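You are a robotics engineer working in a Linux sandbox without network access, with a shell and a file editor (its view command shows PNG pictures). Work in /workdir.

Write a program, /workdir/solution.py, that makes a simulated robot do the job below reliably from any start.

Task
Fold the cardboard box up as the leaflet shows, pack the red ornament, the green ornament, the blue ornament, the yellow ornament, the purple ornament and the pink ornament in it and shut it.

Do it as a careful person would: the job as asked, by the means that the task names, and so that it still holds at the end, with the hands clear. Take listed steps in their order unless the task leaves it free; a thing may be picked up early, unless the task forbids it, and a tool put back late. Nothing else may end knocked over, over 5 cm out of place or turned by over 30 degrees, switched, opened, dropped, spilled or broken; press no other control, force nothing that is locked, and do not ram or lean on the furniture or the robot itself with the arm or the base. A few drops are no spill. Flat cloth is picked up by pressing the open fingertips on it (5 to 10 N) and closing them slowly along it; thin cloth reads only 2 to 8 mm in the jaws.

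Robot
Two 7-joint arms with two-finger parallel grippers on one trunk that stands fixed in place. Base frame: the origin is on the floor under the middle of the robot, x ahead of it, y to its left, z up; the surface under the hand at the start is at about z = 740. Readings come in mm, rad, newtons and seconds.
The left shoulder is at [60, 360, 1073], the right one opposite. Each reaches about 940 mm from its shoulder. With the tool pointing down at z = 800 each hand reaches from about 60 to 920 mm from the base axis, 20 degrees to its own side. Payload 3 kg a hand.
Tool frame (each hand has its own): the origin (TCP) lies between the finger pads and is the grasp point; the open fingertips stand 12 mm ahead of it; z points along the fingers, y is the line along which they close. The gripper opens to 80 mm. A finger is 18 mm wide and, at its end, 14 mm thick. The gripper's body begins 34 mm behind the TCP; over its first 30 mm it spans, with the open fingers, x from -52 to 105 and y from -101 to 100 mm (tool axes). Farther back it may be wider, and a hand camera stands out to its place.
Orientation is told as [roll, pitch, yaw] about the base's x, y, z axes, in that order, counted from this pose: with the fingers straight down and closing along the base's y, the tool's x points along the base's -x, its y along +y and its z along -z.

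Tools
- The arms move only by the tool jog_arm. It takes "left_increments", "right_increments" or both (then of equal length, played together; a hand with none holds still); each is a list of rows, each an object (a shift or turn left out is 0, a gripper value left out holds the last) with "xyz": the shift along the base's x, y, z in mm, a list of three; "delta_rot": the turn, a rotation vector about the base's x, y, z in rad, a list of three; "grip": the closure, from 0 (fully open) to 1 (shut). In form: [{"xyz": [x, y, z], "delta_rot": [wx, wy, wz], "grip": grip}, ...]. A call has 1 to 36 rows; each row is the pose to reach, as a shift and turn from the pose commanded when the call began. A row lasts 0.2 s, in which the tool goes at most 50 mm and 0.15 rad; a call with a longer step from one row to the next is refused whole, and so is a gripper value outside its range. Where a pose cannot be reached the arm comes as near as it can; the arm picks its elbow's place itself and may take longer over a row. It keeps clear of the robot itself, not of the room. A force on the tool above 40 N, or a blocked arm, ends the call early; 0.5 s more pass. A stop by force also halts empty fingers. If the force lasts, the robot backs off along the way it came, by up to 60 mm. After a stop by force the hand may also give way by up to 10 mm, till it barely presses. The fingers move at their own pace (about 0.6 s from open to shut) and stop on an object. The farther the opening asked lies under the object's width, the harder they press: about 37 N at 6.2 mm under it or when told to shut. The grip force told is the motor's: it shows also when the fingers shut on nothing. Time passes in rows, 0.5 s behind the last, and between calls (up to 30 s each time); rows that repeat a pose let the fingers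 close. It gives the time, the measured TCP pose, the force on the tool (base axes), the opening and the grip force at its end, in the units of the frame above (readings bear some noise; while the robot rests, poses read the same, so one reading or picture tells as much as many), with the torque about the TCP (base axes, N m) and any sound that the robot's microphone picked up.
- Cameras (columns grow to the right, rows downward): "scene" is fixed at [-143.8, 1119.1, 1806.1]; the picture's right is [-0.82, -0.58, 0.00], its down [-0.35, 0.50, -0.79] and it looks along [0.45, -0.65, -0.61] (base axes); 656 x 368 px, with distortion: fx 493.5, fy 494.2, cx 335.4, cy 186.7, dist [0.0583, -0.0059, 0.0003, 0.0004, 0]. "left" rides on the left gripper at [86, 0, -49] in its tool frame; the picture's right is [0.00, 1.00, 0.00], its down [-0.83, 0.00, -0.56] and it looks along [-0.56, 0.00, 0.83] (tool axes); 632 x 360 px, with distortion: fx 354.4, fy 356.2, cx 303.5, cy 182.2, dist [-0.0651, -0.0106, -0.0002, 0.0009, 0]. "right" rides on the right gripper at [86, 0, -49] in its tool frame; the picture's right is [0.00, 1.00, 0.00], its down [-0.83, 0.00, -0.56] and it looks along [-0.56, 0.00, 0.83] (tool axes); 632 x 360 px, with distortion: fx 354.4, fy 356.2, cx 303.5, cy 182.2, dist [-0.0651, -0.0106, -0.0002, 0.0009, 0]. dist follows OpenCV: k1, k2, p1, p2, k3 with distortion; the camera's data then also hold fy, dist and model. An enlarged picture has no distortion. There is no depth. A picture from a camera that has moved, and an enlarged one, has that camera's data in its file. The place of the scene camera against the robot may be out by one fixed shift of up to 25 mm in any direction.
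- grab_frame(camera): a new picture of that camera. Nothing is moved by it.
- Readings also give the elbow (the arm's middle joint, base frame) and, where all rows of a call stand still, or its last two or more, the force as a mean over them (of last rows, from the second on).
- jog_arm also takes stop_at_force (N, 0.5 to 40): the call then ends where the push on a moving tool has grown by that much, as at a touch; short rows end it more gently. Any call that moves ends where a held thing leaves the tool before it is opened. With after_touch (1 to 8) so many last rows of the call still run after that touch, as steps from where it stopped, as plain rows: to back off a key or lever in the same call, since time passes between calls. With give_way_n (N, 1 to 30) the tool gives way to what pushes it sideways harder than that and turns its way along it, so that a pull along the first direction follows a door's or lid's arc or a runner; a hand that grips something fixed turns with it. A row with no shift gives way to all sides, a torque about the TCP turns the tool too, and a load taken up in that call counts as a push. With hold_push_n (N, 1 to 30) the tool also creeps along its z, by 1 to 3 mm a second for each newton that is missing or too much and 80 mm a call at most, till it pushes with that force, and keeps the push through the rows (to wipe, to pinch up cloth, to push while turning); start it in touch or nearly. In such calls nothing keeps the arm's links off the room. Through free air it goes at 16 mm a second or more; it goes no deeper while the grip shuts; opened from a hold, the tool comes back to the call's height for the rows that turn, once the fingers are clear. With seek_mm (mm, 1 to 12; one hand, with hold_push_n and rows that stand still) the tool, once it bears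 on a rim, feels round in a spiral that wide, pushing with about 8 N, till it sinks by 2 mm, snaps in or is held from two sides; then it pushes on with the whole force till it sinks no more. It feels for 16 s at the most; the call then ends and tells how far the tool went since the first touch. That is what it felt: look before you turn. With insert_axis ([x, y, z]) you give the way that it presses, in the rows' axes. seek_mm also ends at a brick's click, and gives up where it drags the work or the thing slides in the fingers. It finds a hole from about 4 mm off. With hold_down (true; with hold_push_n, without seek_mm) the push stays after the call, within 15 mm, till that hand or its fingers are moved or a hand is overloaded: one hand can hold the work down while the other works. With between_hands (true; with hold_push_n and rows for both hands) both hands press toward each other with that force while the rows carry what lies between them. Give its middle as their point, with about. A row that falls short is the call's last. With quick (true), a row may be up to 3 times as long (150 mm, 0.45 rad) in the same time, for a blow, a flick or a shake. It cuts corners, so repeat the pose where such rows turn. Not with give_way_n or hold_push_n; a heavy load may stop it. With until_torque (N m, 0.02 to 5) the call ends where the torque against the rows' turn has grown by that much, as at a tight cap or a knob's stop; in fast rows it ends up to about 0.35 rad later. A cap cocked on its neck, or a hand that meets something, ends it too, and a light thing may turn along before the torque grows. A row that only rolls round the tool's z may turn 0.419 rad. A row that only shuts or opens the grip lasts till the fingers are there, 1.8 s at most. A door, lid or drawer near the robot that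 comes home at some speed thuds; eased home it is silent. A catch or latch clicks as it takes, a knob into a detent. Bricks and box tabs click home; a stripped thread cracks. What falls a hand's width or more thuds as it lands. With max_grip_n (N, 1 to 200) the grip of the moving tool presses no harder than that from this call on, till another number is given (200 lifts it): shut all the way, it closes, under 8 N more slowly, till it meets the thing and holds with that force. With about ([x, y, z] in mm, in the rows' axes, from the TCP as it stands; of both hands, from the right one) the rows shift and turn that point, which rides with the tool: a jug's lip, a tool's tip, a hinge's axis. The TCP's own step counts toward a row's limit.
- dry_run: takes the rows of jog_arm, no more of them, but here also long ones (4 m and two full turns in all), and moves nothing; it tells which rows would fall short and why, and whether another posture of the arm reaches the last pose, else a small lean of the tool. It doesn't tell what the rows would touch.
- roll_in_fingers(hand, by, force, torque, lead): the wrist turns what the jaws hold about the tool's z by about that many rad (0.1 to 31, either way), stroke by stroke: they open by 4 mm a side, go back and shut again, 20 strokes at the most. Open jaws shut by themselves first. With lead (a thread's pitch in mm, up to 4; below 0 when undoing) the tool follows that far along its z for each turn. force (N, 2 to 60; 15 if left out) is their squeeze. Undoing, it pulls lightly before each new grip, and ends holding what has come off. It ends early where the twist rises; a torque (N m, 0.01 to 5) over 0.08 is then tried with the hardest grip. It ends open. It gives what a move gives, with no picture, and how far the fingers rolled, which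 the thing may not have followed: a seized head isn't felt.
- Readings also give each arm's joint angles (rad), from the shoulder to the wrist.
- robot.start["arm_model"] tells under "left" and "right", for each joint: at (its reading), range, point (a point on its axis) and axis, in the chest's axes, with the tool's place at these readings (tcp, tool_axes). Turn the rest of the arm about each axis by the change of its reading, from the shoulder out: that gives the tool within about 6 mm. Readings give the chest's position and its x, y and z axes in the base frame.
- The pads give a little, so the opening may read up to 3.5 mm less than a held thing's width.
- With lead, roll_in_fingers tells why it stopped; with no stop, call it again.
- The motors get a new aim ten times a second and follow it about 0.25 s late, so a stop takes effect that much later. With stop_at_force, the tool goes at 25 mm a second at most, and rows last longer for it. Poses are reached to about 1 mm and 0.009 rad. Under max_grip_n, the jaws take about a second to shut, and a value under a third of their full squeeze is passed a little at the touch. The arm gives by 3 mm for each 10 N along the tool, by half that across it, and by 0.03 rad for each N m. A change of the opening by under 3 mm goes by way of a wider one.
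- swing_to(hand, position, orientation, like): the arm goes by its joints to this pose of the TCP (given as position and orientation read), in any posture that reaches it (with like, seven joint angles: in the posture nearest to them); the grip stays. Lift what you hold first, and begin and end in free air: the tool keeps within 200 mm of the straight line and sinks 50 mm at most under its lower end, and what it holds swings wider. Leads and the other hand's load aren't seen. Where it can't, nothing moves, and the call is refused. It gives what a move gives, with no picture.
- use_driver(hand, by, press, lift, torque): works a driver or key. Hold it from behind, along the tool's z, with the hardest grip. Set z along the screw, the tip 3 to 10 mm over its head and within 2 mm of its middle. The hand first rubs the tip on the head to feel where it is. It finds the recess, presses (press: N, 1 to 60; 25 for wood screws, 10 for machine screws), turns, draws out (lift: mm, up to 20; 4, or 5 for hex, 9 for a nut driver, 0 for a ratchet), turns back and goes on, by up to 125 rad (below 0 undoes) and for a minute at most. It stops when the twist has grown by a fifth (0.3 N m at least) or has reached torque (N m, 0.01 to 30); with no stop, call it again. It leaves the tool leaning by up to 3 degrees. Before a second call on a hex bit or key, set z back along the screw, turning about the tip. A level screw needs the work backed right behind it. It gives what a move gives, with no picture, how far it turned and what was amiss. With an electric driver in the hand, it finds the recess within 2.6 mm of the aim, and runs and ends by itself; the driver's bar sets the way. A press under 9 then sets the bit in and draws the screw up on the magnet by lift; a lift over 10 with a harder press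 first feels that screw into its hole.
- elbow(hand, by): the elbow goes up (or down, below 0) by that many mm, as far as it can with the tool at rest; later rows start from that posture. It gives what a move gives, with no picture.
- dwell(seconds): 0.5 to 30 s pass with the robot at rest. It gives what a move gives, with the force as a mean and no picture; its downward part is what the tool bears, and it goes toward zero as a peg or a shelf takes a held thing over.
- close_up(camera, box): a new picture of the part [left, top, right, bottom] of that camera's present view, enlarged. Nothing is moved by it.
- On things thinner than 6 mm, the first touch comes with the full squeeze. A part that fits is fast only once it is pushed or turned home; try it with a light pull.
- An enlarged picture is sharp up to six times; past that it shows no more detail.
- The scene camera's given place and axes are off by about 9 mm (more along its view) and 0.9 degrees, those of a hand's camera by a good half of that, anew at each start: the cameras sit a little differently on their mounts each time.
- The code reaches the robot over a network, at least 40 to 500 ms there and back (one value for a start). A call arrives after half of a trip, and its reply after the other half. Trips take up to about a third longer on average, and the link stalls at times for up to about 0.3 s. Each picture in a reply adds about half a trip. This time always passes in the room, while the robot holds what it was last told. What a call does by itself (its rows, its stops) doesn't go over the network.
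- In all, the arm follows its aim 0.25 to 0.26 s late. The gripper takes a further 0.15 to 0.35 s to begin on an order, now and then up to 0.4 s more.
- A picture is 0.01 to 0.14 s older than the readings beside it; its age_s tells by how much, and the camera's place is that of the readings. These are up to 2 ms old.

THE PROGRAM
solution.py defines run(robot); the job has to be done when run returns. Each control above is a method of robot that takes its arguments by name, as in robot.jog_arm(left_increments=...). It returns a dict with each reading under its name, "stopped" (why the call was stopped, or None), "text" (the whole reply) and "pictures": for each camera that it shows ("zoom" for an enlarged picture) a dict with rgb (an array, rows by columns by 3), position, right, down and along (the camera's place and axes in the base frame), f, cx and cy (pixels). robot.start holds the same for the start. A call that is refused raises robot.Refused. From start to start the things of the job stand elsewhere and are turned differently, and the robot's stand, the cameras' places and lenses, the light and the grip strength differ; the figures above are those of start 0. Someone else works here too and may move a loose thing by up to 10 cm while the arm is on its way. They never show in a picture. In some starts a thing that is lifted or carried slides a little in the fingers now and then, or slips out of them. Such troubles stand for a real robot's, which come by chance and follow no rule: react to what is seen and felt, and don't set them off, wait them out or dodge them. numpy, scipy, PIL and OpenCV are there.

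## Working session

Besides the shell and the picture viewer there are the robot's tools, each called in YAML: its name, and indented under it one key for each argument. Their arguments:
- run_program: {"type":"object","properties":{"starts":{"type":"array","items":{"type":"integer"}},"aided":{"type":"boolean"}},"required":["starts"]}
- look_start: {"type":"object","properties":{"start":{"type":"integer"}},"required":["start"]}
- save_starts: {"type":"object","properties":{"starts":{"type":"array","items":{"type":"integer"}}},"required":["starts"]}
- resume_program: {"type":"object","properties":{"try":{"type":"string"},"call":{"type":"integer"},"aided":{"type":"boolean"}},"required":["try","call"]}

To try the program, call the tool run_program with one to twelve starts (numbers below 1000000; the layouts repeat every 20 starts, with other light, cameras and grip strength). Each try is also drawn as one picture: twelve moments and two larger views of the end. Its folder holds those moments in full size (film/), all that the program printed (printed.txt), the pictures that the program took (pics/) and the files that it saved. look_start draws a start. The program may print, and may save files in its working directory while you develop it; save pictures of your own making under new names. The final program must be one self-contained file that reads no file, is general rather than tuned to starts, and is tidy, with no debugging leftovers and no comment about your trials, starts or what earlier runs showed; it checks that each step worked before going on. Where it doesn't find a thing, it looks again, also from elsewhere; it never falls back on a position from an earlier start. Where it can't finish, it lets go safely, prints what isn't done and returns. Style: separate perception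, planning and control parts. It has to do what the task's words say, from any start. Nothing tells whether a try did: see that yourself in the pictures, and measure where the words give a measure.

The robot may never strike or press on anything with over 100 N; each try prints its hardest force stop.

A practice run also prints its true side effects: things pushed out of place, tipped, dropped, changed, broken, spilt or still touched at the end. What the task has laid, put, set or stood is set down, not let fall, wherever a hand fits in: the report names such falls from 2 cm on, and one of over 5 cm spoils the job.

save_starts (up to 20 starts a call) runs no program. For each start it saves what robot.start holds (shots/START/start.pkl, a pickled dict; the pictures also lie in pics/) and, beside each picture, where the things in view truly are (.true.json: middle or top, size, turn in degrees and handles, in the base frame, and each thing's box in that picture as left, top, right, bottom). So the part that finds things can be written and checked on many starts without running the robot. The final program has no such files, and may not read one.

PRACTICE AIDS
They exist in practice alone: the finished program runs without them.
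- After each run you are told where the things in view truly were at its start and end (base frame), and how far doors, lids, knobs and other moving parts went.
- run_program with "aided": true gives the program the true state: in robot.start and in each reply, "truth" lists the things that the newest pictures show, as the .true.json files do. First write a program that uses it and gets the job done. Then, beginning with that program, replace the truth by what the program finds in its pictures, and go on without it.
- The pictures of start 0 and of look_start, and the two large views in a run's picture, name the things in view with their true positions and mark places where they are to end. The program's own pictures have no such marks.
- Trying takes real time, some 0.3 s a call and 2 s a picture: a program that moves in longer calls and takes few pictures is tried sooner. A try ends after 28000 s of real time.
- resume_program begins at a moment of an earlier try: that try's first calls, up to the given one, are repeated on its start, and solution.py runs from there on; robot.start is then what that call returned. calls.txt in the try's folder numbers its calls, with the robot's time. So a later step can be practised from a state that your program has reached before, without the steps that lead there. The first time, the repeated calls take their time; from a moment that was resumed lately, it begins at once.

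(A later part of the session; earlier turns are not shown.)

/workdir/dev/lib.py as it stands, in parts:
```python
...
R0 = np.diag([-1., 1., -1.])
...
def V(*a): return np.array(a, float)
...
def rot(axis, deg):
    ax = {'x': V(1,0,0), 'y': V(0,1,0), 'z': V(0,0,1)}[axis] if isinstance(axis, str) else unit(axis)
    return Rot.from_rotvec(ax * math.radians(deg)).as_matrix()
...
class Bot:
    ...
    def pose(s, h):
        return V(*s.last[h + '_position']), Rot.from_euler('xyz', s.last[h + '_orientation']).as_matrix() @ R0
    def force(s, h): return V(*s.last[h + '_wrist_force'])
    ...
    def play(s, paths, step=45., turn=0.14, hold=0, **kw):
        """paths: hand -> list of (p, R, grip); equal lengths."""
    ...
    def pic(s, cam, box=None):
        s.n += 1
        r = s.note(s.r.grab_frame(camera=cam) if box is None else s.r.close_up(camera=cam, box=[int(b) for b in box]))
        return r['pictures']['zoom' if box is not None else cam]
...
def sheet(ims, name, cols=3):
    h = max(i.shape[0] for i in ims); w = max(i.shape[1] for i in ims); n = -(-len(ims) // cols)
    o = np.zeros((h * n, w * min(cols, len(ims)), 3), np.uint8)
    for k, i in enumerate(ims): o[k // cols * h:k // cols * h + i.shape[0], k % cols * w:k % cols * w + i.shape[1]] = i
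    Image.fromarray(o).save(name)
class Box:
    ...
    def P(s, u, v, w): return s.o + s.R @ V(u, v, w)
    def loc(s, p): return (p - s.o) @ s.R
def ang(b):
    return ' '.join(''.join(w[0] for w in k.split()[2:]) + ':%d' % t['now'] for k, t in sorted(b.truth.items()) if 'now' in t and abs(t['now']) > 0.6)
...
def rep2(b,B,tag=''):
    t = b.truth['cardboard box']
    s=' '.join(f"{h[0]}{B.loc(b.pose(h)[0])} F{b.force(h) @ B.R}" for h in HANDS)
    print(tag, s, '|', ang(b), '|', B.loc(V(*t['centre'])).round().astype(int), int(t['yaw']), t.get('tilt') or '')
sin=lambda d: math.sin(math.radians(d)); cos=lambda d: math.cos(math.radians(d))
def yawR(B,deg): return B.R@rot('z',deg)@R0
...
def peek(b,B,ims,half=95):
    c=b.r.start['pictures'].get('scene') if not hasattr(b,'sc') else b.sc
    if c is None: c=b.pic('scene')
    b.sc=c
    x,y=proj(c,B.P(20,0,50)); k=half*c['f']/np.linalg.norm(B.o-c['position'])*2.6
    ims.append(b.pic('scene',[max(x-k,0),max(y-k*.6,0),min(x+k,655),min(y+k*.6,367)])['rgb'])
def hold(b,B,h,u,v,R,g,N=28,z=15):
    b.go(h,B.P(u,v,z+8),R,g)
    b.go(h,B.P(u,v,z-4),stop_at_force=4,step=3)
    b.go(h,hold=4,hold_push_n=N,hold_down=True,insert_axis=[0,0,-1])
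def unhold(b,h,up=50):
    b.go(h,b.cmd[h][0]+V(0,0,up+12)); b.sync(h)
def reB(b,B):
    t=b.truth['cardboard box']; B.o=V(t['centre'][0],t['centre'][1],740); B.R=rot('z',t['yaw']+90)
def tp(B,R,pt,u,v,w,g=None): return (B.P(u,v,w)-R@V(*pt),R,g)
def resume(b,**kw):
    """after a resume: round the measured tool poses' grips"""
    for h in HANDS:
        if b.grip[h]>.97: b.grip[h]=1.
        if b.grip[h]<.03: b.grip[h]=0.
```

resume_program:
  try: "016_start0"
  call: 36
  aided: true

```text
start 0: the program ran to its end; ended at 100 s after 17 calls; force stops 0; side effects: ornament box is still touched; picture: runs/020_start0/film.png
truly, at the start (base frame, mm): cardboard box middle [513.0, 139.0, 741.0], turned -89.0 degrees; red ornament middle [434.0, -52.0, 754.0], turned -90.0 degrees; cardboard box inside top [515.0, 139.0, 743.0], turned -89.0 degrees; green ornament middle [434.0, -128.0, 754.0], turned -73.0 degrees; blue ornament middle [510.0, -52.0, 754.0], turned -56.0 degrees; yellow ornament middle [510.0, -128.0, 754.0], turned -39.0 degrees; purple ornament middle [586.0, -52.0, 754.0], turned -22.0 degrees; pink ornament middle [586.0, -128.0, 754.0], turned -5.0 degrees; cardboard box left side middle [512.0, 245.0, 741.0], turned to 0.0 degrees (shut 90.0, open 0.0); cardboard box left front ear middle [422.0, 244.0, 741.0], turned to 0.0 degrees (shut 90.0, open 0.0); cardboard box left back ear middle [600.0, 246.0, 741.0], turned to 0.0 degrees (shut 90.0, open 0.0); blue t-shirt middle [477.0, -310.0, 766.0]; cardboard box front wall middle [424.0, 138.0, 741.0], turned to -0.0 degrees (shut 90.0, open 0.0); cardboard box back wall middle [602.0, 140.0, 741.0], turned to -0.0 degrees (shut 90.0, open 0.0); cardboard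 box wall top middle [402.0, 138.0, 741.0], turned to -0.0 degrees (shut 90.0, open 0.0); folded red t-shirt middle [713.0, -272.0, 770.0], turned -89.0 degrees
truly, at the end (base frame, mm): cardboard box middle [522.0, 142.0, 741.0], turned -89.0 degrees; cardboard box inside top [523.0, 142.0, 743.0], turned -89.0 degrees; yellow ornament middle [510.0, -128.0, 754.0], turned -39.0 degrees; purple ornament middle [586.0, -52.0, 754.0], turned -22.0 degrees; pink ornament middle [586.0, -128.0, 754.0], turned -5.0 degrees; cardboard box front wall middle [433.0, 141.0, 742.0], turned to 0.8 degrees (shut 90.0, open 0.0); cardboard box wall top middle [410.0, 141.0, 742.0], turned to -0.5 degrees (shut 90.0, open 0.0); cardboard box back wall middle [610.0, 143.0, 741.0], turned to 0.3 degrees (shut 90.0, open 0.0); cardboard box left front ear middle [455.0, 213.0, 769.0], turned to 88.9 degrees (shut 90.0, open 0.0); cardboard box right side middle [523.0, 50.0, 760.0], turned to 73.1 degrees (shut 90.0, open 0.0); cardboard box inner wall middle [387.0, 140.0, 742.0], turned to -0.2 degrees (shut 90.0, open 0.0); cardboard box right back ear middle [611.0, 50.0, 760.0], turned to -0.2 degrees (shut 90.0, open 0.0); cardboard box right front ear middle [456.0, 72.0, 767.0], turned to 89.5 degrees (shut 90.0, open 0.0); cardboard box left side middle [521.0, 236.0, 760.0], turned to 67.3 degrees (shut 90.0, open 0.0); cardboard box lid middle [694.0, 143.0, 742.0], turned to -0.2 degrees (shut 90.0, open 0.0); cardboard box left back ear middle [609.0, 237.0, 759.0], turned to 0.0 degrees (shut 90.0, open 0.0)
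truly, parts that move: cardboard box left side turns from 90 (shut) to 0 (open) degrees: 0 at the start, 0 to 67.3 on the way, 67.3 at the end; cardboard box left front ear turns from 90 (shut) to 0 (open) degrees: 0 at the start, 0 to 88.9 on the way, 88.9 at the end; cardboard box left back ear turns from 90 (shut) to 0 (open) degrees: 0 at the start, 0 to 0 on the way, 0 at the end; cardboard box front wall turns from 90 (shut) to 0 (open) degrees: -0 at the start, -0.1 to 14.1 on the way, 0.8 at the end; cardboard box back wall turns from 90 (shut) to 0 (open) degrees: -0 at the start, -0 to 0.3 on the way, 0.3 at the end; cardboard box wall top turns from 90 (shut) to 0 (open) degrees: -0 at the start, -0.5 to 10.2 on the way, -0.5 at the end; cardboard box right side turns from 90 (shut) to 0 (open) degrees: 73.1 at the start, 73.1 to 73.1 on the way, 73.1 at the end; cardboard box right front ear turns from 90 (shut) to 0 (open) degrees: 89.5 at the start, 89.5 to 89.5 on the way, 89.5 at the end
  # 4 stopped in row 4 (right hand): touch
hold l[-190.6    9.8  131.1] F[-0.3  0.6  0. ] r[ 44.3 -33.5  16. ] F[-8.1 -4.4 24.3] | lfe:88 ls:67 rfe:89 rs:73 | [2 2 1] -89 
pre l[-194.4   10.1   23.7] F[-0.8  0.5  0.4] r[ 42.6 -35.3  16. ] F[-6.4 -2.5 25.5] | lfe:88 ls:67 rfe:89 rs:73 | [0 0 1] -89 
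down l[-192.6   10.1   14.7] F[ 0.4 -0.1  0.5] r[ 42.7 -35.3  16. ] F[-6.1 -2.7 24. ] | lfe:88 ls:67 rfe:89 rs:73 | [1 0 1] -89 
load l[-185.2   10.5   14.4] F[-6.2  1.   1. ] r[ 43.7 -35.1  16.2] F[-4.2 -1.9 23.9] | lfe:88 ls:67 rfe:89 rs:73 | [2 0 1] -89 
25 l[-178.9   10.4   39.1] F[-5.9  0.8 -0.5] r[ 44.4 -35.1  16.3] F[-2.2 -1.7 24.7] | fw:14 iw:8 lfe:88 ls:67 rfe:89 rs:73 wt:10 | [2 1 1] -89 
60 l[-146.4    9.7   57.5] F[-0.7  0.1  0.1] r[ 44.5 -35.1  16.3] F[-2.3 -2.5 25.3] | fw:0 lfe:88 ls:67 rfe:89 rs:73 | [3 1 1] -89 
90 l[-106.5   10.    66.2] F[-0.4  0.7  0.6] r[ 44.6 -35.1  16.3] F[-3.1 -2.1 25.4] | fw:0 lfe:88 ls:67 rfe:89 rs:73 | [3 1 1] -89 
p45 l[-83.9  11.4  58.8] F[ 0.7 -0.4 -0.1] r[ 44.6 -35.   16.3] F[-1.8 -1.9 24.9] | fw:0 lfe:88 ls:67 rfe:89 rs:73 | [3 1 1] -89 
  # 15 left hand out of reach, approached as far as the arm can: row 1 (row 1: the arm would meet the other arm; short by 7.0 mm and 0.0 rad)
p60 l[-84.   11.4  58.8] F[-0.1 -0.3 -0.2] r[ 44.6 -35.   16.3] F[-2.1 -1.8 25.5] | fw:0 lfe:88 ls:67 rfe:89 rs:73 | [3 1 1] -89 
p90 l[-75.   10.6  44.5] F[ 0.4 -0.2  0.2] r[ 44.6 -35.   16.3] F[-2.6 -1.5 25.2] | fw:0 lfe:88 ls:67 rfe:89 rs:73 | [3 1 1] -89
```

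```bash
cd /workdir && cat > dev/e8.py <<'EOF'
def run(robot):
    b=Bot(robot); b.pic('scene'); B=Box(b); ims=[]
    resume(b)
    RH=B.R@rot('y',10)@rot('z',180)@R0
    b.play({'right':[(B.P(0,-200,200),yawR(B,90),.4),(B.P(90,-60,130),RH,.4)],'left':[(B.P(-100,200,200),yawR(B,-45),.5),(B.P(-190,10,130),yawR(B,-90),.45)]})
    hold(b,B,'right',88,-35,RH,.4,N=25,z=16); rep2(b,B,'hold'); reB(b,B)
    o=44; v=10
    def W(u,w,t,inner=False,g=None):
        return tp(B,B.R@rot('y',-t)@rot('z',-90)@R0,(0,o/2+(0 if inner else 14),12),u,v,w,g)
    def go(pts,tag,**kw):
        b.play({'left':pts},**kw); p,R=b.pose('left'); t=b.truth['cardboard box']
        print(tag,'C',B.loc(p+R@V(0,o/2+14,12))[[0,2]],'F',b.force('left')@B.R,ang(b),B.loc(V(*t['centre'])).round(),t.get('tilt',''))
    go([W(-157,30,-3),W(-157,8,-3)],'pre'); go([W(-157,-2,-3)],'down',step=4,hold=1)
    go([W(-146,-1.5,-3)],'load',step=3,hold=1)
    r=77
    for a0,a1 in ((0,8),(8,16),(16,26),(26,38),(38,50)):
        go([W(-69-r*cos(a),r*sin(a),-3) for a in np.linspace(a0,a1,4)[1:]],a1,hold=1)
        F=b.force('left')@B.R; Fr=-F[0]*cos(a1)+F[2]*sin(a1); r+=np.clip((Fr-9)*.6,-2.5,2.5)
    go([W(-117,55,5),W(-105,60,15)],'65',hold=1)
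    go([W(-95,68,25),W(-83,71,30),W(-69,72,30)],90,hold=1); peek(b,B,ims)
    def top(a,r,t,inner=False,g=None):
        hu,hw=-69+6*sin(min(a,90)),40.4+6*cos(min(a,90))
        return W(hu+r*sin(a)-1.4*cos(a),hw+r*cos(a)+1.4*sin(a),t,inner,g)
    go([top(a,27,30) for a in (10,20,30,45)],'p45',hold=1)
    go([top(52,32,30),top(60,37,30)],'p60',hold=1)
    go([top(75,25,30,True),top(90,27,30,True)],'p90',hold=1); peek(b,B,ims)
    sheet(ims,'s.png',2)
EOF
./mk dev/st.py dev/e8.py
```

```text
(no output)
```

resume_program:
  try: "016_start0"
  call: 36
  aided: true

```text
start 0: the program ran to its end; ended at 106 s after 21 calls; force stops 0; side effects: ornament box back is still touched; picture: runs/021_start0/film.png
truly, at the start (base frame, mm): cardboard box middle [513.0, 139.0, 741.0], turned -89.0 degrees; red ornament middle [434.0, -52.0, 754.0], turned -90.0 degrees; cardboard box inside top [515.0, 139.0, 743.0], turned -89.0 degrees; green ornament middle [434.0, -128.0, 754.0], turned -73.0 degrees; blue ornament middle [510.0, -52.0, 754.0], turned -56.0 degrees; yellow ornament middle [510.0, -128.0, 754.0], turned -39.0 degrees; purple ornament middle [586.0, -52.0, 754.0], turned -22.0 degrees; pink ornament middle [586.0, -128.0, 754.0], turned -5.0 degrees; cardboard box left side middle [512.0, 245.0, 741.0], turned to 0.0 degrees (shut 90.0, open 0.0); cardboard box left front ear middle [422.0, 244.0, 741.0], turned to 0.0 degrees (shut 90.0, open 0.0); cardboard box left back ear middle [600.0, 246.0, 741.0], turned to 0.0 degrees (shut 90.0, open 0.0); blue t-shirt middle [477.0, -310.0, 766.0]; cardboard box front wall middle [424.0, 138.0, 741.0], turned to -0.0 degrees (shut 90.0, open 0.0); cardboard box back wall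 middle [602.0, 140.0, 741.0], turned to -0.0 degrees (shut 90.0, open 0.0); cardboard box wall top middle [402.0, 138.0, 741.0], turned to -0.0 degrees (shut 90.0, open 0.0); folded red t-shirt middle [713.0, -272.0, 770.0], turned -89.0 degrees
truly, at the end (base frame, mm): cardboard box middle [523.0, 142.0, 742.0], turned -89.0 degrees; cardboard box inside top [524.0, 142.0, 743.0], turned -89.0 degrees; purple ornament middle [586.0, -52.0, 754.0], turned -22.0 degrees; pink ornament middle [586.0, -128.0, 754.0], turned -5.0 degrees; cardboard box back wall middle [611.0, 143.0, 741.0], turned to 0.1 degrees (shut 90.0, open 0.0); cardboard box front wall middle [434.0, 141.0, 742.0], turned to -0.5 degrees (shut 90.0, open 0.0); cardboard box right back ear middle [612.0, 51.0, 760.0], turned to -0.2 degrees (shut 90.0, open 0.0); cardboard box wall top middle [411.0, 141.0, 742.0], turned to 12.2 degrees (shut 90.0, open 0.0); cardboard box left front ear middle [456.0, 213.0, 769.0], turned to 88.9 degrees (shut 90.0, open 0.0); cardboard box inner wall middle [389.0, 141.0, 746.0], turned to -1.5 degrees (shut 90.0, open 0.0); cardboard box right front ear middle [457.0, 72.0, 767.0], turned to 89.5 degrees (shut 90.0, open 0.0); cardboard box lid middle [695.0, 144.0, 742.0], turned to 0.3 degrees (shut 90.0, open 0.0); cardboard box right side middle [524.0, 50.0, 760.0], turned to 73.1 degrees (shut 90.0, open 0.0); cardboard box right lid wing middle [698.0, 48.0, 742.0], turned to 0.3 degrees (shut 90.0, open 0.0); cardboard box left side middle [522.0, 236.0, 760.0], turned to 67.3 degrees (shut 90.0, open 0.0); cardboard box left back ear middle [610.0, 237.0, 759.0], turned to 0.0 degrees (shut 90.0, open 0.0)
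truly, parts that move: cardboard box left side turns from 90 (shut) to 0 (open) degrees: 0 at the start, 0 to 67.3 on the way, 67.3 at the end; cardboard box left front ear turns from 90 (shut) to 0 (open) degrees: 0 at the start, 0 to 88.9 on the way, 88.9 at the end; cardboard box left back ear turns from 90 (shut) to 0 (open) degrees: 0 at the start, 0 to 0 on the way, 0 at the end; cardboard box front wall turns from 90 (shut) to 0 (open) degrees: -0 at the start, -0.5 to 14.2 on the way, -0.5 at the end; cardboard box back wall turns from 90 (shut) to 0 (open) degrees: -0 at the start, -0 to 3 on the way, 0.1 at the end; cardboard box wall top turns from 90 (shut) to 0 (open) degrees: -0 at the start, -0 to 27.1 on the way, 12.2 at the end; cardboard box right side turns from 90 (shut) to 0 (open) degrees: 73.1 at the start, 73.1 to 73.1 on the way, 73.1 at the end; cardboard box right front ear turns from 90 (shut) to 0 (open) degrees: 89.5 at the start, 89.5 to 89.5 on the way, 89.5 at the end
  # 4 stopped in row 4 (right hand): touch
hold l[-190.5   10.3  130.4] F[-0.6 -0.4 -0.9] r[ 89.9 -33.4  16.3] F[-7.3 -7.8 25.9] | lfe:88 ls:67 rfe:89 rs:73 | [2 2 1] -89 
pre C [-158.5    9.3] F [ 0.5  0.7 -0.7] lfe:88 ls:67 rfe:89 rs:73 [0. 0. 1.] 0
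down C [-157.9    0.3] F [-2.6  0.2  5. ] lfe:88 ls:67 rfe:89 rs:73 [0. 0. 1.] 0
load C [-149.9   -0.1] F [-13.1  -1.7   8.6] lfe:88 ls:67 rfe:89 rs:73 [1. 1. 2.] 0
8 C [-148.4   10.2] F [-7.1  0.6 -0.2] bw:2 fw:1 lfe:88 ls:67 rfe:89 rs:73 [3. 1. 4.] 2
16 C [-145.4   20.3] F [-7.4  1.1  0.8] bw:3 fw:4 iw:1 lfe:88 ls:67 rfe:89 rs:73 wt:2 [3. 1. 5.] 3
26 C [-139.2   32.6] F [-6.9  0.5  1.6] fw:13 iw:9 lfe:88 ls:67 rfe:89 rs:73 wt:11 [3. 1. 2.] 0
38 C [-129.    45.7] F [-6.2  0.4  3.6] fw:14 iw:14 lfe:88 ls:67 rfe:89 rs:73 wt:27 [4. 1. 1.] 0
50 C [-115.2   55.3] F [ 0.3 -0.4  0.2] iw:-1 lfe:88 ls:67 rfe:89 rs:73 wt:12 [4. 1. 2.] 0
65 C [-104.5   60.8] F [ 0.3  0.6 -0.2] iw:-1 lfe:88 ls:67 rfe:89 rs:73 wt:12 [4. 1. 2.] 0
90 C [-69.6  72.8] F [-0.2 -1.1  0.7] iw:-1 lfe:88 ls:67 rfe:89 rs:73 wt:12 [4. 1. 2.] 0
p45 C [-48.   64.7] F [-0.5 -0.6  0.4] iw:-1 lfe:88 ls:67 rfe:89 rs:73 wt:12 [4. 1. 2.] 0
p60 C [-33.3  63.1] F [-0.8 -1.3  0.4] iw:-1 lfe:88 ls:67 rfe:89 rs:73 wt:12 [4. 1. 2.] 0
p90 C [-26.1  49.6] F [ 0.8  1.2 -0.1] iw:-1 lfe:88 ls:67 rfe:89 rs:73 wt:12 [4. 1. 2.] 0
```

```bash
cd /workdir && cat > dev/e8.py <<'EOF'
def run(robot):
    b=Bot(robot); b.pic('scene'); B=Box(b); ims=[]
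    resume(b)
    RH=B.R@rot('y',10)@rot('z',180)@R0
    b.play({'right':[(B.P(0,-200,200),yawR(B,90),.4),(B.P(45,-60,130),RH,.4)],'left':[(B.P(-100,200,200),yawR(B,-45),.5),(B.P(-190,10,130),yawR(B,-90),.45)]})
    hold(b,B,'right',42,-35,RH,.4,N=22,z=16); reB(b,B)
    o=44; v=10
    def W(u,w,t,inner=False,g=None):
        return tp(B,B.R@rot('y',-t)@rot('z',-90)@R0,(0,o/2+(0 if inner else 14),12),u,v,w,g)
    def go(pts,tag,**kw):
        b.play({'left':pts},**kw); p,R=b.pose('left'); t=b.truth['cardboard box']
        print(tag,'C',B.loc(p+R@V(0,o/2+14,12))[[0,2]],'F',b.force('left')@B.R,ang(b),B.loc(V(*t['centre'])).round(),t.get('tilt',''))
    b.play({'left':[W(-157,30,-3),W(-157,8,-3)]}); go([W(-157,-1,-3)],'down',step=4,hold=1)
    go([W(-147.5,-.8,-3)],'load',step=3,hold=1)
    r=78.5
    for a0,a1 in ((0,8),(8,16),(16,24),(24,34),(34,46),(46,58)):
        go([W(-69-r*cos(a),r*sin(a),-3) for a in np.linspace(a0,a1,4)[1:]],a1,hold=2)
        F=b.force('left')@B.R; Fr=-F[0]*cos(a1)+F[2]*sin(a1); r+=np.clip((Fr-4.8)*.6,-2,2)
    go([W(-135,75,0),W(-170,75,0),W(-165,10,5)],'rel')
    unhold(b,'right',up=15); b.go('right',B.P(105,-35,30)); hold(b,B,'right',105,-35,RH,.4,N=22,z=16); reB(b,B)
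    go([W(-69-78*cos(a),78*sin(a),a*.5) for a in range(8,61,6)],'60',hold=1)
    go([W(-95,69,30),W(-83,71,30),W(-69,72,30)],90,hold=1); peek(b,B,ims)
    def top(a,r,t,inner=False,g=None):
        hu,hw=-69+6*sin(min(a,90)),40.4+6*cos(min(a,90))
        return W(hu+r*sin(a)-1.4*cos(a),hw+r*cos(a)+1.4*sin(a),t,inner,g)
    go([top(a,26,30) for a in (10,20,30,45)],'p45',hold=1)
    go([top(52,32,30),top(60,37,30)],'p60',hold=1)
    go([top(75,25,30,True),top(90,27,30,True)],'p90',hold=1); peek(b,B,ims)
    sheet(ims,'s.png',2)
EOF
./mk dev/st.py dev/e8.py
```

```text
(no output)
```

resume_program:
  try: "016_start0"
  call: 36
  aided: true

```text
start 0: the program ran to its end; ended at 116 s after 28 calls; force stops 1, the hardest at 40 N; side effects: ornament box inner is still touched; ornament box back is still touched; ornament box lid is still touched; picture: runs/022_start0/film.png
truly, at the start (base frame, mm): cardboard box middle [513.0, 139.0, 741.0], turned -89.0 degrees; red ornament middle [434.0, -52.0, 754.0], turned -90.0 degrees; cardboard box inside top [515.0, 139.0, 743.0], turned -89.0 degrees; green ornament middle [434.0, -128.0, 754.0], turned -73.0 degrees; blue ornament middle [510.0, -52.0, 754.0], turned -56.0 degrees; yellow ornament middle [510.0, -128.0, 754.0], turned -39.0 degrees; purple ornament middle [586.0, -52.0, 754.0], turned -22.0 degrees; pink ornament middle [586.0, -128.0, 754.0], turned -5.0 degrees; cardboard box left side middle [512.0, 245.0, 741.0], turned to 0.0 degrees (shut 90.0, open 0.0); cardboard box left front ear middle [422.0, 244.0, 741.0], turned to 0.0 degrees (shut 90.0, open 0.0); cardboard box left back ear middle [600.0, 246.0, 741.0], turned to 0.0 degrees (shut 90.0, open 0.0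); blue t-shirt middle [477.0, -310.0, 766.0]; cardboard box front wall middle [424.0, 138.0, 741.0], turned to -0.0 degrees (shut 90.0, open 0.0); cardboard box back wall middle [602.0, 140.0, 741.0], turned to -0.0 degrees (shut 90.0, open 0.0); cardboard box wall top middle [402.0, 138.0, 741.0], turned to -0.0 degrees (shut 90.0, open 0.0); folded red t-shirt middle [713.0, -272.0, 770.0], turned -89.0 degrees
truly, at the end (base frame, mm): cardboard box middle [524.0, 143.0, 741.0], turned -90.0 degrees; cardboard box inside top [526.0, 143.0, 743.0], turned -90.0 degrees; purple ornament middle [586.0, -52.0, 754.0], turned -22.0 degrees; pink ornament middle [586.0, -128.0, 754.0], turned -5.0 degrees; cardboard box wall top middle [472.0, 143.0, 779.0], turned to 48.9 degrees (shut 90.0, open 0.0); cardboard box front wall middle [462.0, 143.0, 760.0], turned to 109.9 degrees (shut 90.0, open 0.0); cardboard box inner wall middle [494.0, 143.0, 785.0], turned to 8.4 degrees (shut 90.0, open 0.0); cardboard box back wall middle [613.0, 143.0, 741.0], turned to -0.1 degrees (shut 90.0, open 0.0); cardboard box right back ear middle [613.0, 48.0, 759.0], turned to -0.2 degrees (shut 90.0, open 0.0); cardboard box lid middle [696.0, 144.0, 742.0], turned to 0.4 degrees (shut 90.0, open 0.0); cardboard box left front ear middle [480.0, 228.0, 764.0], turned to 151.8 degrees (shut 90.0, open 0.0); cardboard box right lid wing middle [699.0, 47.0, 742.0], turned to 0.3 degrees (shut 90.0, open 0.0); cardboard box right front ear middle [480.0, 57.0, 764.0], turned to 153.2 degrees (shut 90.0, open 0.0); cardboard box left side middle [524.0, 239.0, 759.0], turned to 62.6 degrees (shut 90.0, open 0.0); cardboard box right side middle [525.0, 48.0, 759.0], turned to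 62.9 degrees (shut 90.0, open 0.0); cardboard box left back ear middle [612.0, 239.0, 759.0], turned to 0.0 degrees (shut 90.0, open 0.0)
truly, parts that move: cardboard box left side turns from 90 (shut) to 0 (open) degrees: 0 at the start, 0 to 67.3 on the way, 62.6 at the end; cardboard box left front ear turns from 90 (shut) to 0 (open) degrees: 0 at the start, 0 to 151.8 on the way, 151.8 at the end; cardboard box left back ear turns from 90 (shut) to 0 (open) degrees: 0 at the start, 0 to 0 on the way, 0 at the end; cardboard box front wall turns from 90 (shut) to 0 (open) degrees: -0 at the start, -0 to 109.9 on the way, 109.9 at the end; cardboard box back wall turns from 90 (shut) to 0 (open) degrees: -0 at the start, -0.2 to 2 on the way, -0.1 at the end; cardboard box wall top turns from 90 (shut) to 0 (open) degrees: -0 at the start, -1 to 48.9 on the way, 48.9 at the end; cardboard box right side turns from 90 (shut) to 0 (open) degrees: 73.1 at the start, 62.9 to 73.1 on the way, 62.9 at the end; cardboard box right front ear turns from 90 (shut) to 0 (open) degrees: 89.5 at the start, 89.5 to 153.5 on the way, 153.2 at the end
  # 4 stopped in row 4 (right hand): touch
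down C [-157.4    0.3] F [-1.3 -1.2  2.5] lfe:88 ls:67 rfe:89 rs:73 [ 1. -0.  1.] 0
load C [-150.1    0.2] F [-10.3   0.6   5.7] lfe:88 ls:67 rfe:89 rs:73 [1. 1. 1.] 0
8 C [-148.4   10.6] F [-4.5  0.2 -0.3] fw:5 iw:1 lfe:88 ls:67 rfe:89 rs:73 wt:2 [2. 1. 1.] 0
16 C [-145.9   22.2] F [-3.9  1.6 -0.6] fw:9 iw:4 lfe:88 ls:67 rfe:89 rs:73 wt:6 [2. 1. 1.] 0
24 C [-142.    31.3] F [-5.5  0.8  0.6] fw:13 iw:8 lfe:88 ls:67 rfe:89 rs:73 wt:10 [2. 1. 1.] 0
34 C [-135.1   44.4] F [-6.2  1.6  1.1] fw:21 iw:10 lfe:88 ls:67 rfe:89 rs:73 wt:12 [3. 1. 1.] 0
46 C [-124.8   56.3] F [-6.1  0.1  4.3] fw:30 iw:12 lfe:88 ls:67 rfe:89 rs:73 wt:14 [3. 1. 1.] 0
  # 14 left hand out of reach, approached as far as the arm can: row 1 (row 1: the arm would meet the other arm; short by 5.0 mm and 0.0 rad)
58 C [-124.2   57. ] F [-6.2  0.9  4.4] fw:31 iw:12 lfe:88 ls:67 rfe:89 rs:73 wt:14 [3. 1. 1.] 0
  # 15 stopped in row 4 (left hand): the force on the tool passed its limit at 40 N (the readings are from after the stop); the commanded pose is now the measured one
rel C [-177.1    1.9] F [ 1.  -1.3 -0.2] fw:9 iw:0 lfe:88 ls:67 rfe:89 rs:73 wt:-1 [3. 1. 1.] 0
  # 19 stopped in row 4 (right hand): touch
60 C [-113.8   65. ] F [-2.1  0.7  1.3] bw:1 fw:43 iw:7 lfe:88 ls:67 rfe:89 rs:73 wt:8 [2. 1. 4.] 2
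90 C [-68.9  73. ] F [-2.3 -1.4 -0.1] fw:84 iw:6 lfe:88 ls:67 rfe:89 rs:73 wt:7 [2. 1. 2.] 0
p45 C [-48.2  65.8] F [-1.2 -0.2  6.7] fw:98 iw:10 lfe:114 ls:66 rfe:125 rs:71 wt:13 [2. 1. 1.] 0
p60 C [-34.3  64. ] F [-4.8 -0.6  2.2] bw:2 fw:106 iw:11 lfe:142 ls:65 rfe:150 rs:68 wt:21 [2. 1. 4.] 2
p90 C [-26.6  51.4] F [-7.5 -0.6  6.7] fw:109 iw:8 lfe:151 ls:63 rfe:153 rs:63 wt:48 [2. 1. 1.] 0
```

```bash
cd /workdir
cat > dev/e8.py <<'EOF'
def run(robot):
    b=Bot(robot); b.pic('scene'); B=Box(b); ims=[]
    resume(b)
    RH=B.R@rot('y',25)@R0
    b.play({'right':[(B.P(45,-92,120),RH,.5),(B.P(45,-92,60),RH,.5)],'left':[(B.P(-100,200,200),yawR(B,-45),.5),(B.P(-190,10,130),yawR(B,-90),.45)]})
    b.play({'right':[(B.P(45,-88,27),),(B.P(45,-86.5,27),)]},step=15,hold=1); b.go('right',g=1,hold=2); rep2(b,B,'grip'); print(b.last['right_opening'],b.last['right_grasp_force'])
    b.go('right',B.P(45,-86.5,25.5),hold=1); rep2(b,B,'grip'); reB(b,B)
    o=44; v=0
    def W(u,w,t,inner=False,g=None):
        return tp(B,B.R@rot('y',-t)@rot('z',-90)@R0,(0,o/2+(0 if inner else 14),12),u,v,w,g)
    def go(pts,tag,**kw):
        b.play({'left':pts},**kw); p,R=b.pose('left'); t=b.truth['cardboard box']
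        print(tag,'C',B.loc(p+R@V(0,o/2+14,12))[[0,2]],'F',b.force('left')@B.R,ang(b),B.loc(V(*t['centre'])).round(),t['yaw'],t.get('tilt',''))
    b.play({'left':[W(-157,30,-3),W(-157,18,-3),W(-157,8,-3)]}); go([W(-157,-1,-3)],'down',step=4,hold=1)
    go([W(-147.5,-.8,-3)],'load',step=3,hold=1)
    r=78.5
    for a0,a1 in ((0,8),(8,16),(16,24),(24,34),(34,46),(46,58)):
        go([W(-69-r*cos(a),r*sin(a),-3) for a in np.linspace(a0,a1,4)[1:]],a1,hold=2)
        F=b.force('left')@B.R; Fr=-F[0]*cos(a1)+F[2]*sin(a1); r+=np.clip((Fr-4.8)*.6,-2,2)
    go([W(-135,75,0),W(-170,75,0),W(-165,35,2),W(-165,20,2),W(-165,12,2)],'rel')
    go([W(-69-78*cos(a),78*sin(a),a*.5) for a in range(8,61,6)],'60',hold=1)
    go([W(-95,69,30),W(-83,71,30),W(-69,72,30)],90,hold=1); peek(b,B,ims)
    def top(a,r,t,inner=False,g=None):
        hu,hw=-69+6*sin(min(a,90)),40.4+6*cos(min(a,90))
        return W(hu+r*sin(a)-1.4*cos(a),hw+r*cos(a)+1.4*sin(a),t,inner,g)
    go([top(a,26,30) for a in (10,20,30,45)],'p45',hold=1)
    go([top(52,32,30),top(60,37,30)],'p60',hold=1)
    go([top(75,25,30,True),top(90,27,30,True)],'p90',hold=1); peek(b,B,ims)
    sheet(ims,'s.png',2)
EOF
./mk dev/st.py dev/e8.py
```

```text
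(no output)
```

resume_program:
  try: "016_start0"
  call: 36
  aided: true

```text
start 0: the program ran to its end; ended at 108 s after 23 calls; force stops 0; side effects: ornament box inner is still touched; ornament box right side is still touched; picture: runs/023_start0/film.png
truly, at the start (base frame, mm): cardboard box middle [513.0, 139.0, 741.0], turned -89.0 degrees; red ornament middle [434.0, -52.0, 754.0], turned -90.0 degrees; cardboard box inside top [515.0, 139.0, 743.0], turned -89.0 degrees; green ornament middle [434.0, -128.0, 754.0], turned -73.0 degrees; blue ornament middle [510.0, -52.0, 754.0], turned -56.0 degrees; yellow ornament middle [510.0, -128.0, 754.0], turned -39.0 degrees; purple ornament middle [586.0, -52.0, 754.0], turned -22.0 degrees; pink ornament middle [586.0, -128.0, 754.0], turned -5.0 degrees; cardboard box left side middle [512.0, 245.0, 741.0], turned to 0.0 degrees (shut 90.0, open 0.0); cardboard box left front ear middle [422.0, 244.0, 741.0], turned to 0.0 degrees (shut 90.0, open 0.0); cardboard box left back ear middle [600.0, 246.0, 741.0], turned to 0.0 degrees (shut 90.0, open 0.0); blue t-shirt middle [477.0, -310.0, 766.0]; cardboard box front wall middle [424.0, 138.0, 741.0], turned to -0.0 degrees (shut 90.0, open 0.0); cardboard box back wall middle [602.0, 140.0, 741.0], turned to -0.0 degrees (shut 90.0, open 0.0); cardboard box wall top middle [402.0, 138.0, 741.0], turned to -0.0 degrees (shut 90.0, open 0.0); folded red t-shirt middle [713.0, -272.0, 770.0], turned -89.0 degrees
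truly, at the end (base frame, mm): cardboard box middle [521.0, 140.0, 741.0], turned -90.0 degrees; cardboard box inside top [523.0, 140.0, 743.0], turned -90.0 degrees; blue ornament middle [510.0, -52.0, 754.0], turned -56.0 degrees; purple ornament middle [586.0, -52.0, 754.0], turned -22.0 degrees; pink ornament middle [586.0, -128.0, 754.0], turned -5.0 degrees; cardboard box wall top middle [457.0, 141.0, 781.0], turned to 71.3 degrees (shut 90.0, open 0.0); cardboard box front wall middle [453.0, 141.0, 761.0], turned to 92.3 degrees (shut 90.0, open 0.0); cardboard box inner wall middle [479.0, 141.0, 784.0], turned to 11.2 degrees (shut 90.0, open 0.0); cardboard box right back ear middle [609.0, 53.0, 761.0], turned to -0.2 degrees (shut 90.0, open 0.0); cardboard box right side middle [521.0, 54.0, 761.0], turned to 89.3 degrees (shut 90.0, open 0.0); cardboard box right front ear middle [469.0, 74.0, 761.0], turned to 125.2 degrees (shut 90.0, open 0.0); cardboard box left front ear middle [470.0, 211.0, 764.0], turned to 125.7 degrees (shut 90.0, open 0.0); cardboard box back wall middle [610.0, 140.0, 741.0], turned to 0.1 degrees (shut 90.0, open 0.0); cardboard box left side middle [521.0, 230.0, 761.0], turned to 81.0 degrees (shut 90.0, open 0.0); cardboard box right lid wing middle [695.0, 43.0, 742.0], turned to 0.3 degrees (shut 90.0, open 0.0); cardboard box lid middle [693.0, 140.0, 742.0], turned to -0.0 degrees (shut 90.0, open 0.0)
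truly, parts that move: cardboard box left side turns from 90 (shut) to 0 (open) degrees: 0 at the start, 0 to 81 on the way, 81 at the end; cardboard box left front ear turns from 90 (shut) to 0 (open) degrees: 0 at the start, 0 to 125.7 on the way, 125.7 at the end; cardboard box left back ear turns from 90 (shut) to 0 (open) degrees: 0 at the start, 0 to 0 on the way, 0 at the end; cardboard box front wall turns from 90 (shut) to 0 (open) degrees: -0 at the start, -0 to 92.3 on the way, 92.3 at the end; cardboard box back wall turns from 90 (shut) to 0 (open) degrees: -0 at the start, -0 to 0.5 on the way, 0.1 at the end; cardboard box wall top turns from 90 (shut) to 0 (open) degrees: -0 at the start, -0.7 to 71.3 on the way, 71.3 at the end; cardboard box right side turns from 90 (shut) to 0 (open) degrees: 73.1 at the start, 73.1 to 90.5 on the way, 89.3 at the end; cardboard box right front ear turns from 90 (shut) to 0 (open) degrees: 89.5 at the start, 89.5 to 125.2 on the way, 125.2 at the end
grip l[-190.4    9.5  130. ] F[0.2 0.7 0.3] r[ 45.7 -86.3  27.3] F[-0.6  0.3  0.9] | lfe:88 ls:67 rfe:89 rs:89 | [-1  0  2] -89 
2.5 36.4
grip l[-190.5    9.5  130.1] F[ 0.6 -0.  -0.2] r[ 46.  -85.9  27.1] F[ 1.  -0.9  2.1] | lfe:88 ls:67 rfe:89 rs:89 | [-1  0  1] -89 
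down C [-156.     0.3] F [-0.3  0.2  3.3] lfe:88 ls:67 rfe:89 rs:89 [0. 1. 1.] -89.0 0
load C [-149.5    0.3] F [-8.6  1.9  3.1] lfe:88 ls:67 rfe:89 rs:89 [2. 1. 1.] -89.0 0
8 C [-148.    10.6] F [-3.6  1.1 -0.5] fw:5 iw:1 lfe:88 ls:67 rfe:89 rs:89 wt:2 [3. 1. 1.] -89.0 0
16 C [-145.8   20.8] F [-4.2  0.6  0.2] fw:9 iw:4 lfe:88 ls:67 rfe:89 rs:89 wt:5 [ 3. -0.  1.] -89.0 0
24 C [-141.    31.1] F [-6.1  1.6  0.2] fw:13 iw:8 lfe:88 ls:67 rfe:89 rs:89 wt:9 [ 4. -0.  1.] -89.0 0
34 C [-135.    41.9] F [-5.9  2.2  1.5] fw:19 iw:11 lfe:88 ls:67 rfe:89 rs:89 wt:12 [ 4. -0.  1.] -89.0 0
46 C [-124.4   56.3] F [-5.9  1.3  2.6] fw:31 iw:11 lfe:88 ls:67 rfe:89 rs:89 wt:12 [ 4. -0.  1.] -89.0 0
58 C [-112.1   67.5] F [-5.3  1.5  4.3] fw:43 iw:11 lfe:88 ls:67 rfe:89 rs:89 wt:12 [ 4. -0.  1.] -89.0 0
rel C [-165.1   12.7] F [ 0.6  0.6 -0.8] fw:16 lfe:88 ls:67 rfe:89 rs:89 wt:0 [0. 1. 1.] -89.0 0
60 C [-111.6   65. ] F [-2.9  0.9 -1. ] fw:49 iw:5 lfe:88 ls:67 rfe:89 rs:90 wt:7 [1. 1. 3.] -89.0 1
90 C [-68.5  73.8] F [-1.3  0.9  0.7] fw:85 iw:5 lfe:88 ls:67 rfe:89 rs:89 wt:6 [1. 1. 1.] -89.0 0
p45 C [-46.6  66. ] F [-2.7  0.9  4.9] fw:91 iw:12 lfe:100 ls:67 rfe:102 rs:89 wt:29 [1. 1. 1.] -89.0 0
p60 C [-33.   63.4] F [-4.1 -0.7  2.7] fw:91 iw:11 lfe:107 ls:69 rfe:115 rs:89 wt:43 [5. 1. 2.] -90.0 0
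p90 C [-25.4  52.6] F [-7.2  1.8  7.8] fw:92 iw:11 lfe:125 ls:81 rfe:125 rs:89 wt:71 [5. 1. 1.] -90.0 0
```

```bash
cd /workdir && tail -4 runs/023_start0/calls.txt && cat > dev/e9.py <<'EOF'
def run(robot):
    b=Bot(robot); b.pic('scene'); B=Box(b); ims=[]
    resume(b); B.o=B.o-B.R@V(3,0,0)
    v=0
    def W(u,w,t,o):
        return tp(B,B.R@rot('y',-t)@rot('z',-90)@R0,(0,o/2,12),u,v,w,1-o/80)
    def go(pts,tag,**kw):
        b.play({'left':pts},**kw); p,R=b.pose('left'); t=b.truth['cardboard box']; o=b.last['left_opening']
        print(tag,'C',B.loc(p+R@V(0,o/2,12))[[0,2]],'o',o,'F',b.force('left')@B.R,ang(b),B.loc(V(*t['centre'])).round(),t['yaw'],t.get('tilt',''))
    go([W(-40,44,30,44)],'ease',hold=2)
    go([W(-42,41,30,44)],'ease',hold=2)
    go([W(-42,36,28,44)],'dn',hold=2)
    go([W(-42,31,24,44)],'dn',hold=2)
    b.go('right',g=.5,hold=2); b.play({'right':[(B.P(70,-90,90),),(B.P(70,-220,200),)]})
    go([W(-42,31,24,44)],'free',hold=2); peek(b,B,ims)
    go([W(-42,29,10,36)],'dn',hold=2)
    go([W(-43,24,0,30)],'dn',hold=2)
    go([W(-47,19,0,24)],'dn',hold=2)
    go([W(-52,15,0,18)],'dn',hold=2)
    go([W(-57,13,0,13)],'dn',hold=2)
    go([W(-66,13,0,0)],'dn',hold=3); peek(b,B,ims)
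    go([W(-46,13,0,40)],'open',hold=3)
    go([W(-46,80,0,40)],'up',hold=3); b.go('left',B.P(-66,220,200)); peek(b,B,ims)
    sheet(ims,'s.png',2)
EOF
./mk dev/st.py dev/e9.py
```

```text
56 105.7 s jog_arm
57 106.9 s jog_arm
58 108.1 s jog_arm
59 108.2 s close_up
```

resume_program:
  try: "023_start0"
  call: 58
  aided: true

```text
start 0: the program ran to its end; ended at 132 s after 21 calls; force stops 3, the hardest at 54 N; side effects: none; picture: runs/024_start0/film.png
truly, at the start (base frame, mm): cardboard box middle [513.0, 139.0, 741.0], turned -89.0 degrees; red ornament middle [434.0, -52.0, 754.0], turned -90.0 degrees; cardboard box inside top [515.0, 139.0, 743.0], turned -89.0 degrees; green ornament middle [434.0, -128.0, 754.0], turned -73.0 degrees; blue ornament middle [510.0, -52.0, 754.0], turned -56.0 degrees; yellow ornament middle [510.0, -128.0, 754.0], turned -39.0 degrees; purple ornament middle [586.0, -52.0, 754.0], turned -22.0 degrees; pink ornament middle [586.0, -128.0, 754.0], turned -5.0 degrees; cardboard box left side middle [512.0, 245.0, 741.0], turned to 0.0 degrees (shut 90.0, open 0.0); cardboard box left front ear middle [422.0, 244.0, 741.0], turned to 0.0 degrees (shut 90.0, open 0.0); cardboard box left back ear middle [600.0, 246.0, 741.0], turned to 0.0 degrees (shut 90.0, open 0.0); blue t-shirt middle [477.0, -310.0, 766.0]; cardboard box front wall middle [424.0, 138.0, 741.0], turned to -0.0 degrees (shut 90.0, open 0.0); cardboard box back wall middle [602.0, 140.0, 741.0], turned to -0.0 degrees (shut 90.0, open 0.0); cardboard box wall top middle [402.0, 138.0, 741.0], turned to -0.0 degrees (shut 90.0, open 0.0); folded red t-shirt middle [713.0, -272.0, 770.0], turned -89.0 degrees
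truly, at the end (base frame, mm): cardboard box middle [511.0, 141.0, 741.0], turned -90.0 degrees; red ornament middle [434.0, -52.0, 754.0], turned -90.0 degrees; cardboard box inside top [513.0, 141.0, 743.0], turned -90.0 degrees; green ornament middle [434.0, -128.0, 754.0], turned -73.0 degrees; blue ornament middle [510.0, -52.0, 754.0], turned -56.0 degrees; yellow ornament middle [510.0, -128.0, 754.0], turned -39.0 degrees; purple ornament middle [586.0, -52.0, 754.0], turned -22.0 degrees; pink ornament middle [586.0, -128.0, 754.0], turned -5.0 degrees; green t-shirt middle [501.0, 434.0, 766.0]; cream tray middle [510.0, 435.0, 760.0], turned -90.0 degrees; drying board middle [510.0, -90.0, 743.0], turned -90.0 degrees; cardboard box right back ear middle [599.0, 50.0, 760.0], turned to -0.2 degrees (shut 90.0, open 0.0); cardboard box left side middle [511.0, 232.0, 760.0], turned to 74.9 degrees (shut 90.0, open 0.0); cardboard box left front ear middle [444.0, 209.0, 767.0], turned to 86.5 degrees (shut 90.0, open 0.0); cardboard box right side middle [511.0, 50.0, 761.0], turned to 76.7 degrees (shut 90.0, open 0.0); cardboard box right lid wing middle [686.0, 44.0, 742.0], turned to 0.3 degrees (shut 90.0, open 0.0)
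truly, parts that move: cardboard box left side turns from 90 (shut) to 0 (open) degrees: 0 at the start, 0 to 92 on the way, 74.9 at the end; cardboard box left front ear turns from 90 (shut) to 0 (open) degrees: 0 at the start, 0 to 125.7 on the way, 86.5 at the end; cardboard box left back ear turns from 90 (shut) to 0 (open) degrees: 0 at the start, 0 to 0 on the way, 0 at the end; cardboard box front wall turns from 90 (shut) to 0 (open) degrees: -0 at the start, -0 to 92.5 on the way, 53.1 at the end; cardboard box back wall turns from 90 (shut) to 0 (open) degrees: -0 at the start, -0 to 0.5 on the way, -0 at the end; cardboard box wall top turns from 90 (shut) to 0 (open) degrees: -0 at the start, -0.8 to 97.8 on the way, 52 at the end; cardboard box right side turns from 90 (shut) to 0 (open) degrees: 73.1 at the start, 73.1 to 90.4 on the way, 76.7 at the end; cardboard box right front ear turns from 90 (shut) to 0 (open) degrees: 89.5 at the start, 86.6 to 133.3 on the way, 86.6 at the end
ease C [-39.8  44.8] o 43.8 F [-6.2  0.3 10.3] fw:92 iw:11 lfe:125 ls:81 rfe:133 rs:89 wt:72 [3. 0. 1.] -90.0 0
ease C [-39.6  41.9] o 44.7 F [-2.3  0.5 11.4] fw:91 iw:10 lfe:125 ls:87 rfe:115 rs:89 wt:80 [3. 0. 1.] -90.0 0
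dn C [-39.8  40.2] o 44.9 F [-2.6  1.6 17. ] fw:91 iw:9 lfe:125 ls:91 rfe:115 rs:89 wt:83 [3. 0. 1.] -90.0 0
dn C [-39.7  40.1] o 44.8 F [-7.5  3.  30. ] fw:92 iw:10 lfe:125 ls:92 rfe:115 rs:90 wt:83 [3. 0. 1.] -90.0 0
free C [-39.4  40. ] o 44.9 F [-6.4  2.8 29.3] fw:92 iw:9 lfe:125 ls:92 rfe:115 rs:90 wt:84 [3. 0. 1.] -90.0 0
  # 11 stopped in row 2 (left hand): the force on the tool passed its limit at 54 N (the readings are from after the stop); the commanded pose is now the measured one
dn C [-38.1  42.8] o 35.8 F [0.  0.8 5. ] fw:91 iw:6 lfe:125 ls:86 rfe:108 rs:87 wt:81 [5. 0. 1.] -90.0 0
  # 12 stopped in row 5 (left hand): the force on the tool passed its limit at 44 N (the readings are from after the stop); the commanded pose is now the measured one
dn C [-36.6  41.5] o 33.0 F [-1.1 -0.7  6.7] fw:91 iw:10 lfe:125 ls:88 rfe:104 rs:87 wt:82 [ 4. -2.  1.] -90.0 0
  # 13 stopped in row 2 (left hand): the force on the tool passed its limit at 50 N (the readings are from after the stop); the commanded pose is now the measured one
dn C [-39.7  42.7] o 23.9 F [ 0.1 -1.2  5.9] fw:90 iw:8 lfe:125 ls:87 rfe:100 rs:87 wt:82 [ 5. -2.  1.] -90.0 0
dn C [-51.9  18.7] o 19.2 F [ 0.  -0.2 12.1] fw:88 iw:58 lfe:125 ls:90 rfe:90 rs:90 wt:97 [0. 0. 1.] -90.0 0
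dn C [-52.8  18.8] o 17.5 F [-0.2  0.3 18.2] fw:90 iw:71 lfe:125 ls:88 rfe:90 rs:88 wt:87 [0. 0. 1.] -90.0 0
dn C [-53.9  18.8] o 15.9 F [ 4.6  2.  16.2] fw:89 iw:78 lfe:125 ls:88 rfe:90 rs:88 wt:83 [0. 0. 1.] -90.0 0
open C [-40.1  21.8] o 40.1 F [-0.6  0.9  1.3] fw:85 iw:66 lfe:125 ls:86 rfe:89 rs:86 wt:70 [0. 0. 1.] -90.0 0
up C [-45.7  75.1] o 40.4 F [-0.4  0.3  0.8] fw:53 iw:46 lfe:125 ls:74 rfe:86 rs:76 wt:52 [-7.  1.  1.] -90.0 0
```

```bash
cd /workdir && cat > dev/e9.py <<'EOF'
def run(robot):
    b=Bot(robot); b.pic('scene'); B=Box(b); ims=[]
    resume(b)
    v=0
    def W(u,w,t,o,out=0):
        return tp(B,B.R@rot('y',-t)@rot('z',-90)@R0,(0,o/2+out,12),u,v,w,1-o/80)
    def go(pts,tag,**kw):
        r=b.play({'left':pts},**kw); p,R=b.pose('left'); t=b.truth['cardboard box']; o=b.last['left_opening']
        print(tag,'C',B.loc(p+R@V(0,o/2,12))[[0,2]],'o',o,'F',b.force('left')@B.R,ang(b),B.loc(V(*t['centre'])).round(),t['yaw'],t.get('tilt',''))
    def K(fw,psi,r):
        wt=min(max(psi-11,psi/2),88); d=lambda a:V(-cos(a),sin(a))
        return V(-69,1.4)+39*d(fw)+6*d(fw+wt)+r*d(fw+psi)+1.4*d(fw+psi-90)
    go([W(*K(75,10,32),30,44,14)],'back',hold=1)
    go([W(*K(85,10,32),30,44,14),W(*K(90,15,32),30,44,14),W(*K(91,30,32),30,44,14),W(*K(90,45,32),30,44,14)],45,hold=1)
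    go([W(*K(88,55,32),30,44,14),W(*K(87,63,32),30,44,14)],63,hold=1)
    go([W(*K(87,a,18.5),30,44) for a in (72,81,90)],90,hold=1)
    go([W(*K(87,a,19),30,44) for a in (100,110)],110,hold=1)
    go([W(*K(87,a,19.5),25,40) for a in (120,130)],130,hold=1)
    b.go('right',g=.5,hold=2); b.play({'right':[(B.P(70,-90,90),),(B.P(70,-220,200),)]})
    go([W(-48,27,15,32)],'dn',hold=2); peek(b,B,ims)
    go([W(-47,22,0,26)],'dn',hold=2)
    go([W(-47,17,0,26),W(-47,13,0,26)],'dn',hold=2)
    go([W(-53,10,0,19)],'dn',hold=2)
    go([W(-66,9,0,0)],'shut',hold=3); peek(b,B,ims)
    go([W(-66,5,0,0)],'press',hold=3)
    go([W(-46,9,0,40)],'open',hold=3)
    go([W(-46,80,0,40)],'up',hold=3); b.go('left',B.P(-66,220,200)); peek(b,B,ims)
    sheet(ims,'s.png',2)
EOF
./mk dev/st.py dev/e9.py
```

```text
(no output)
```

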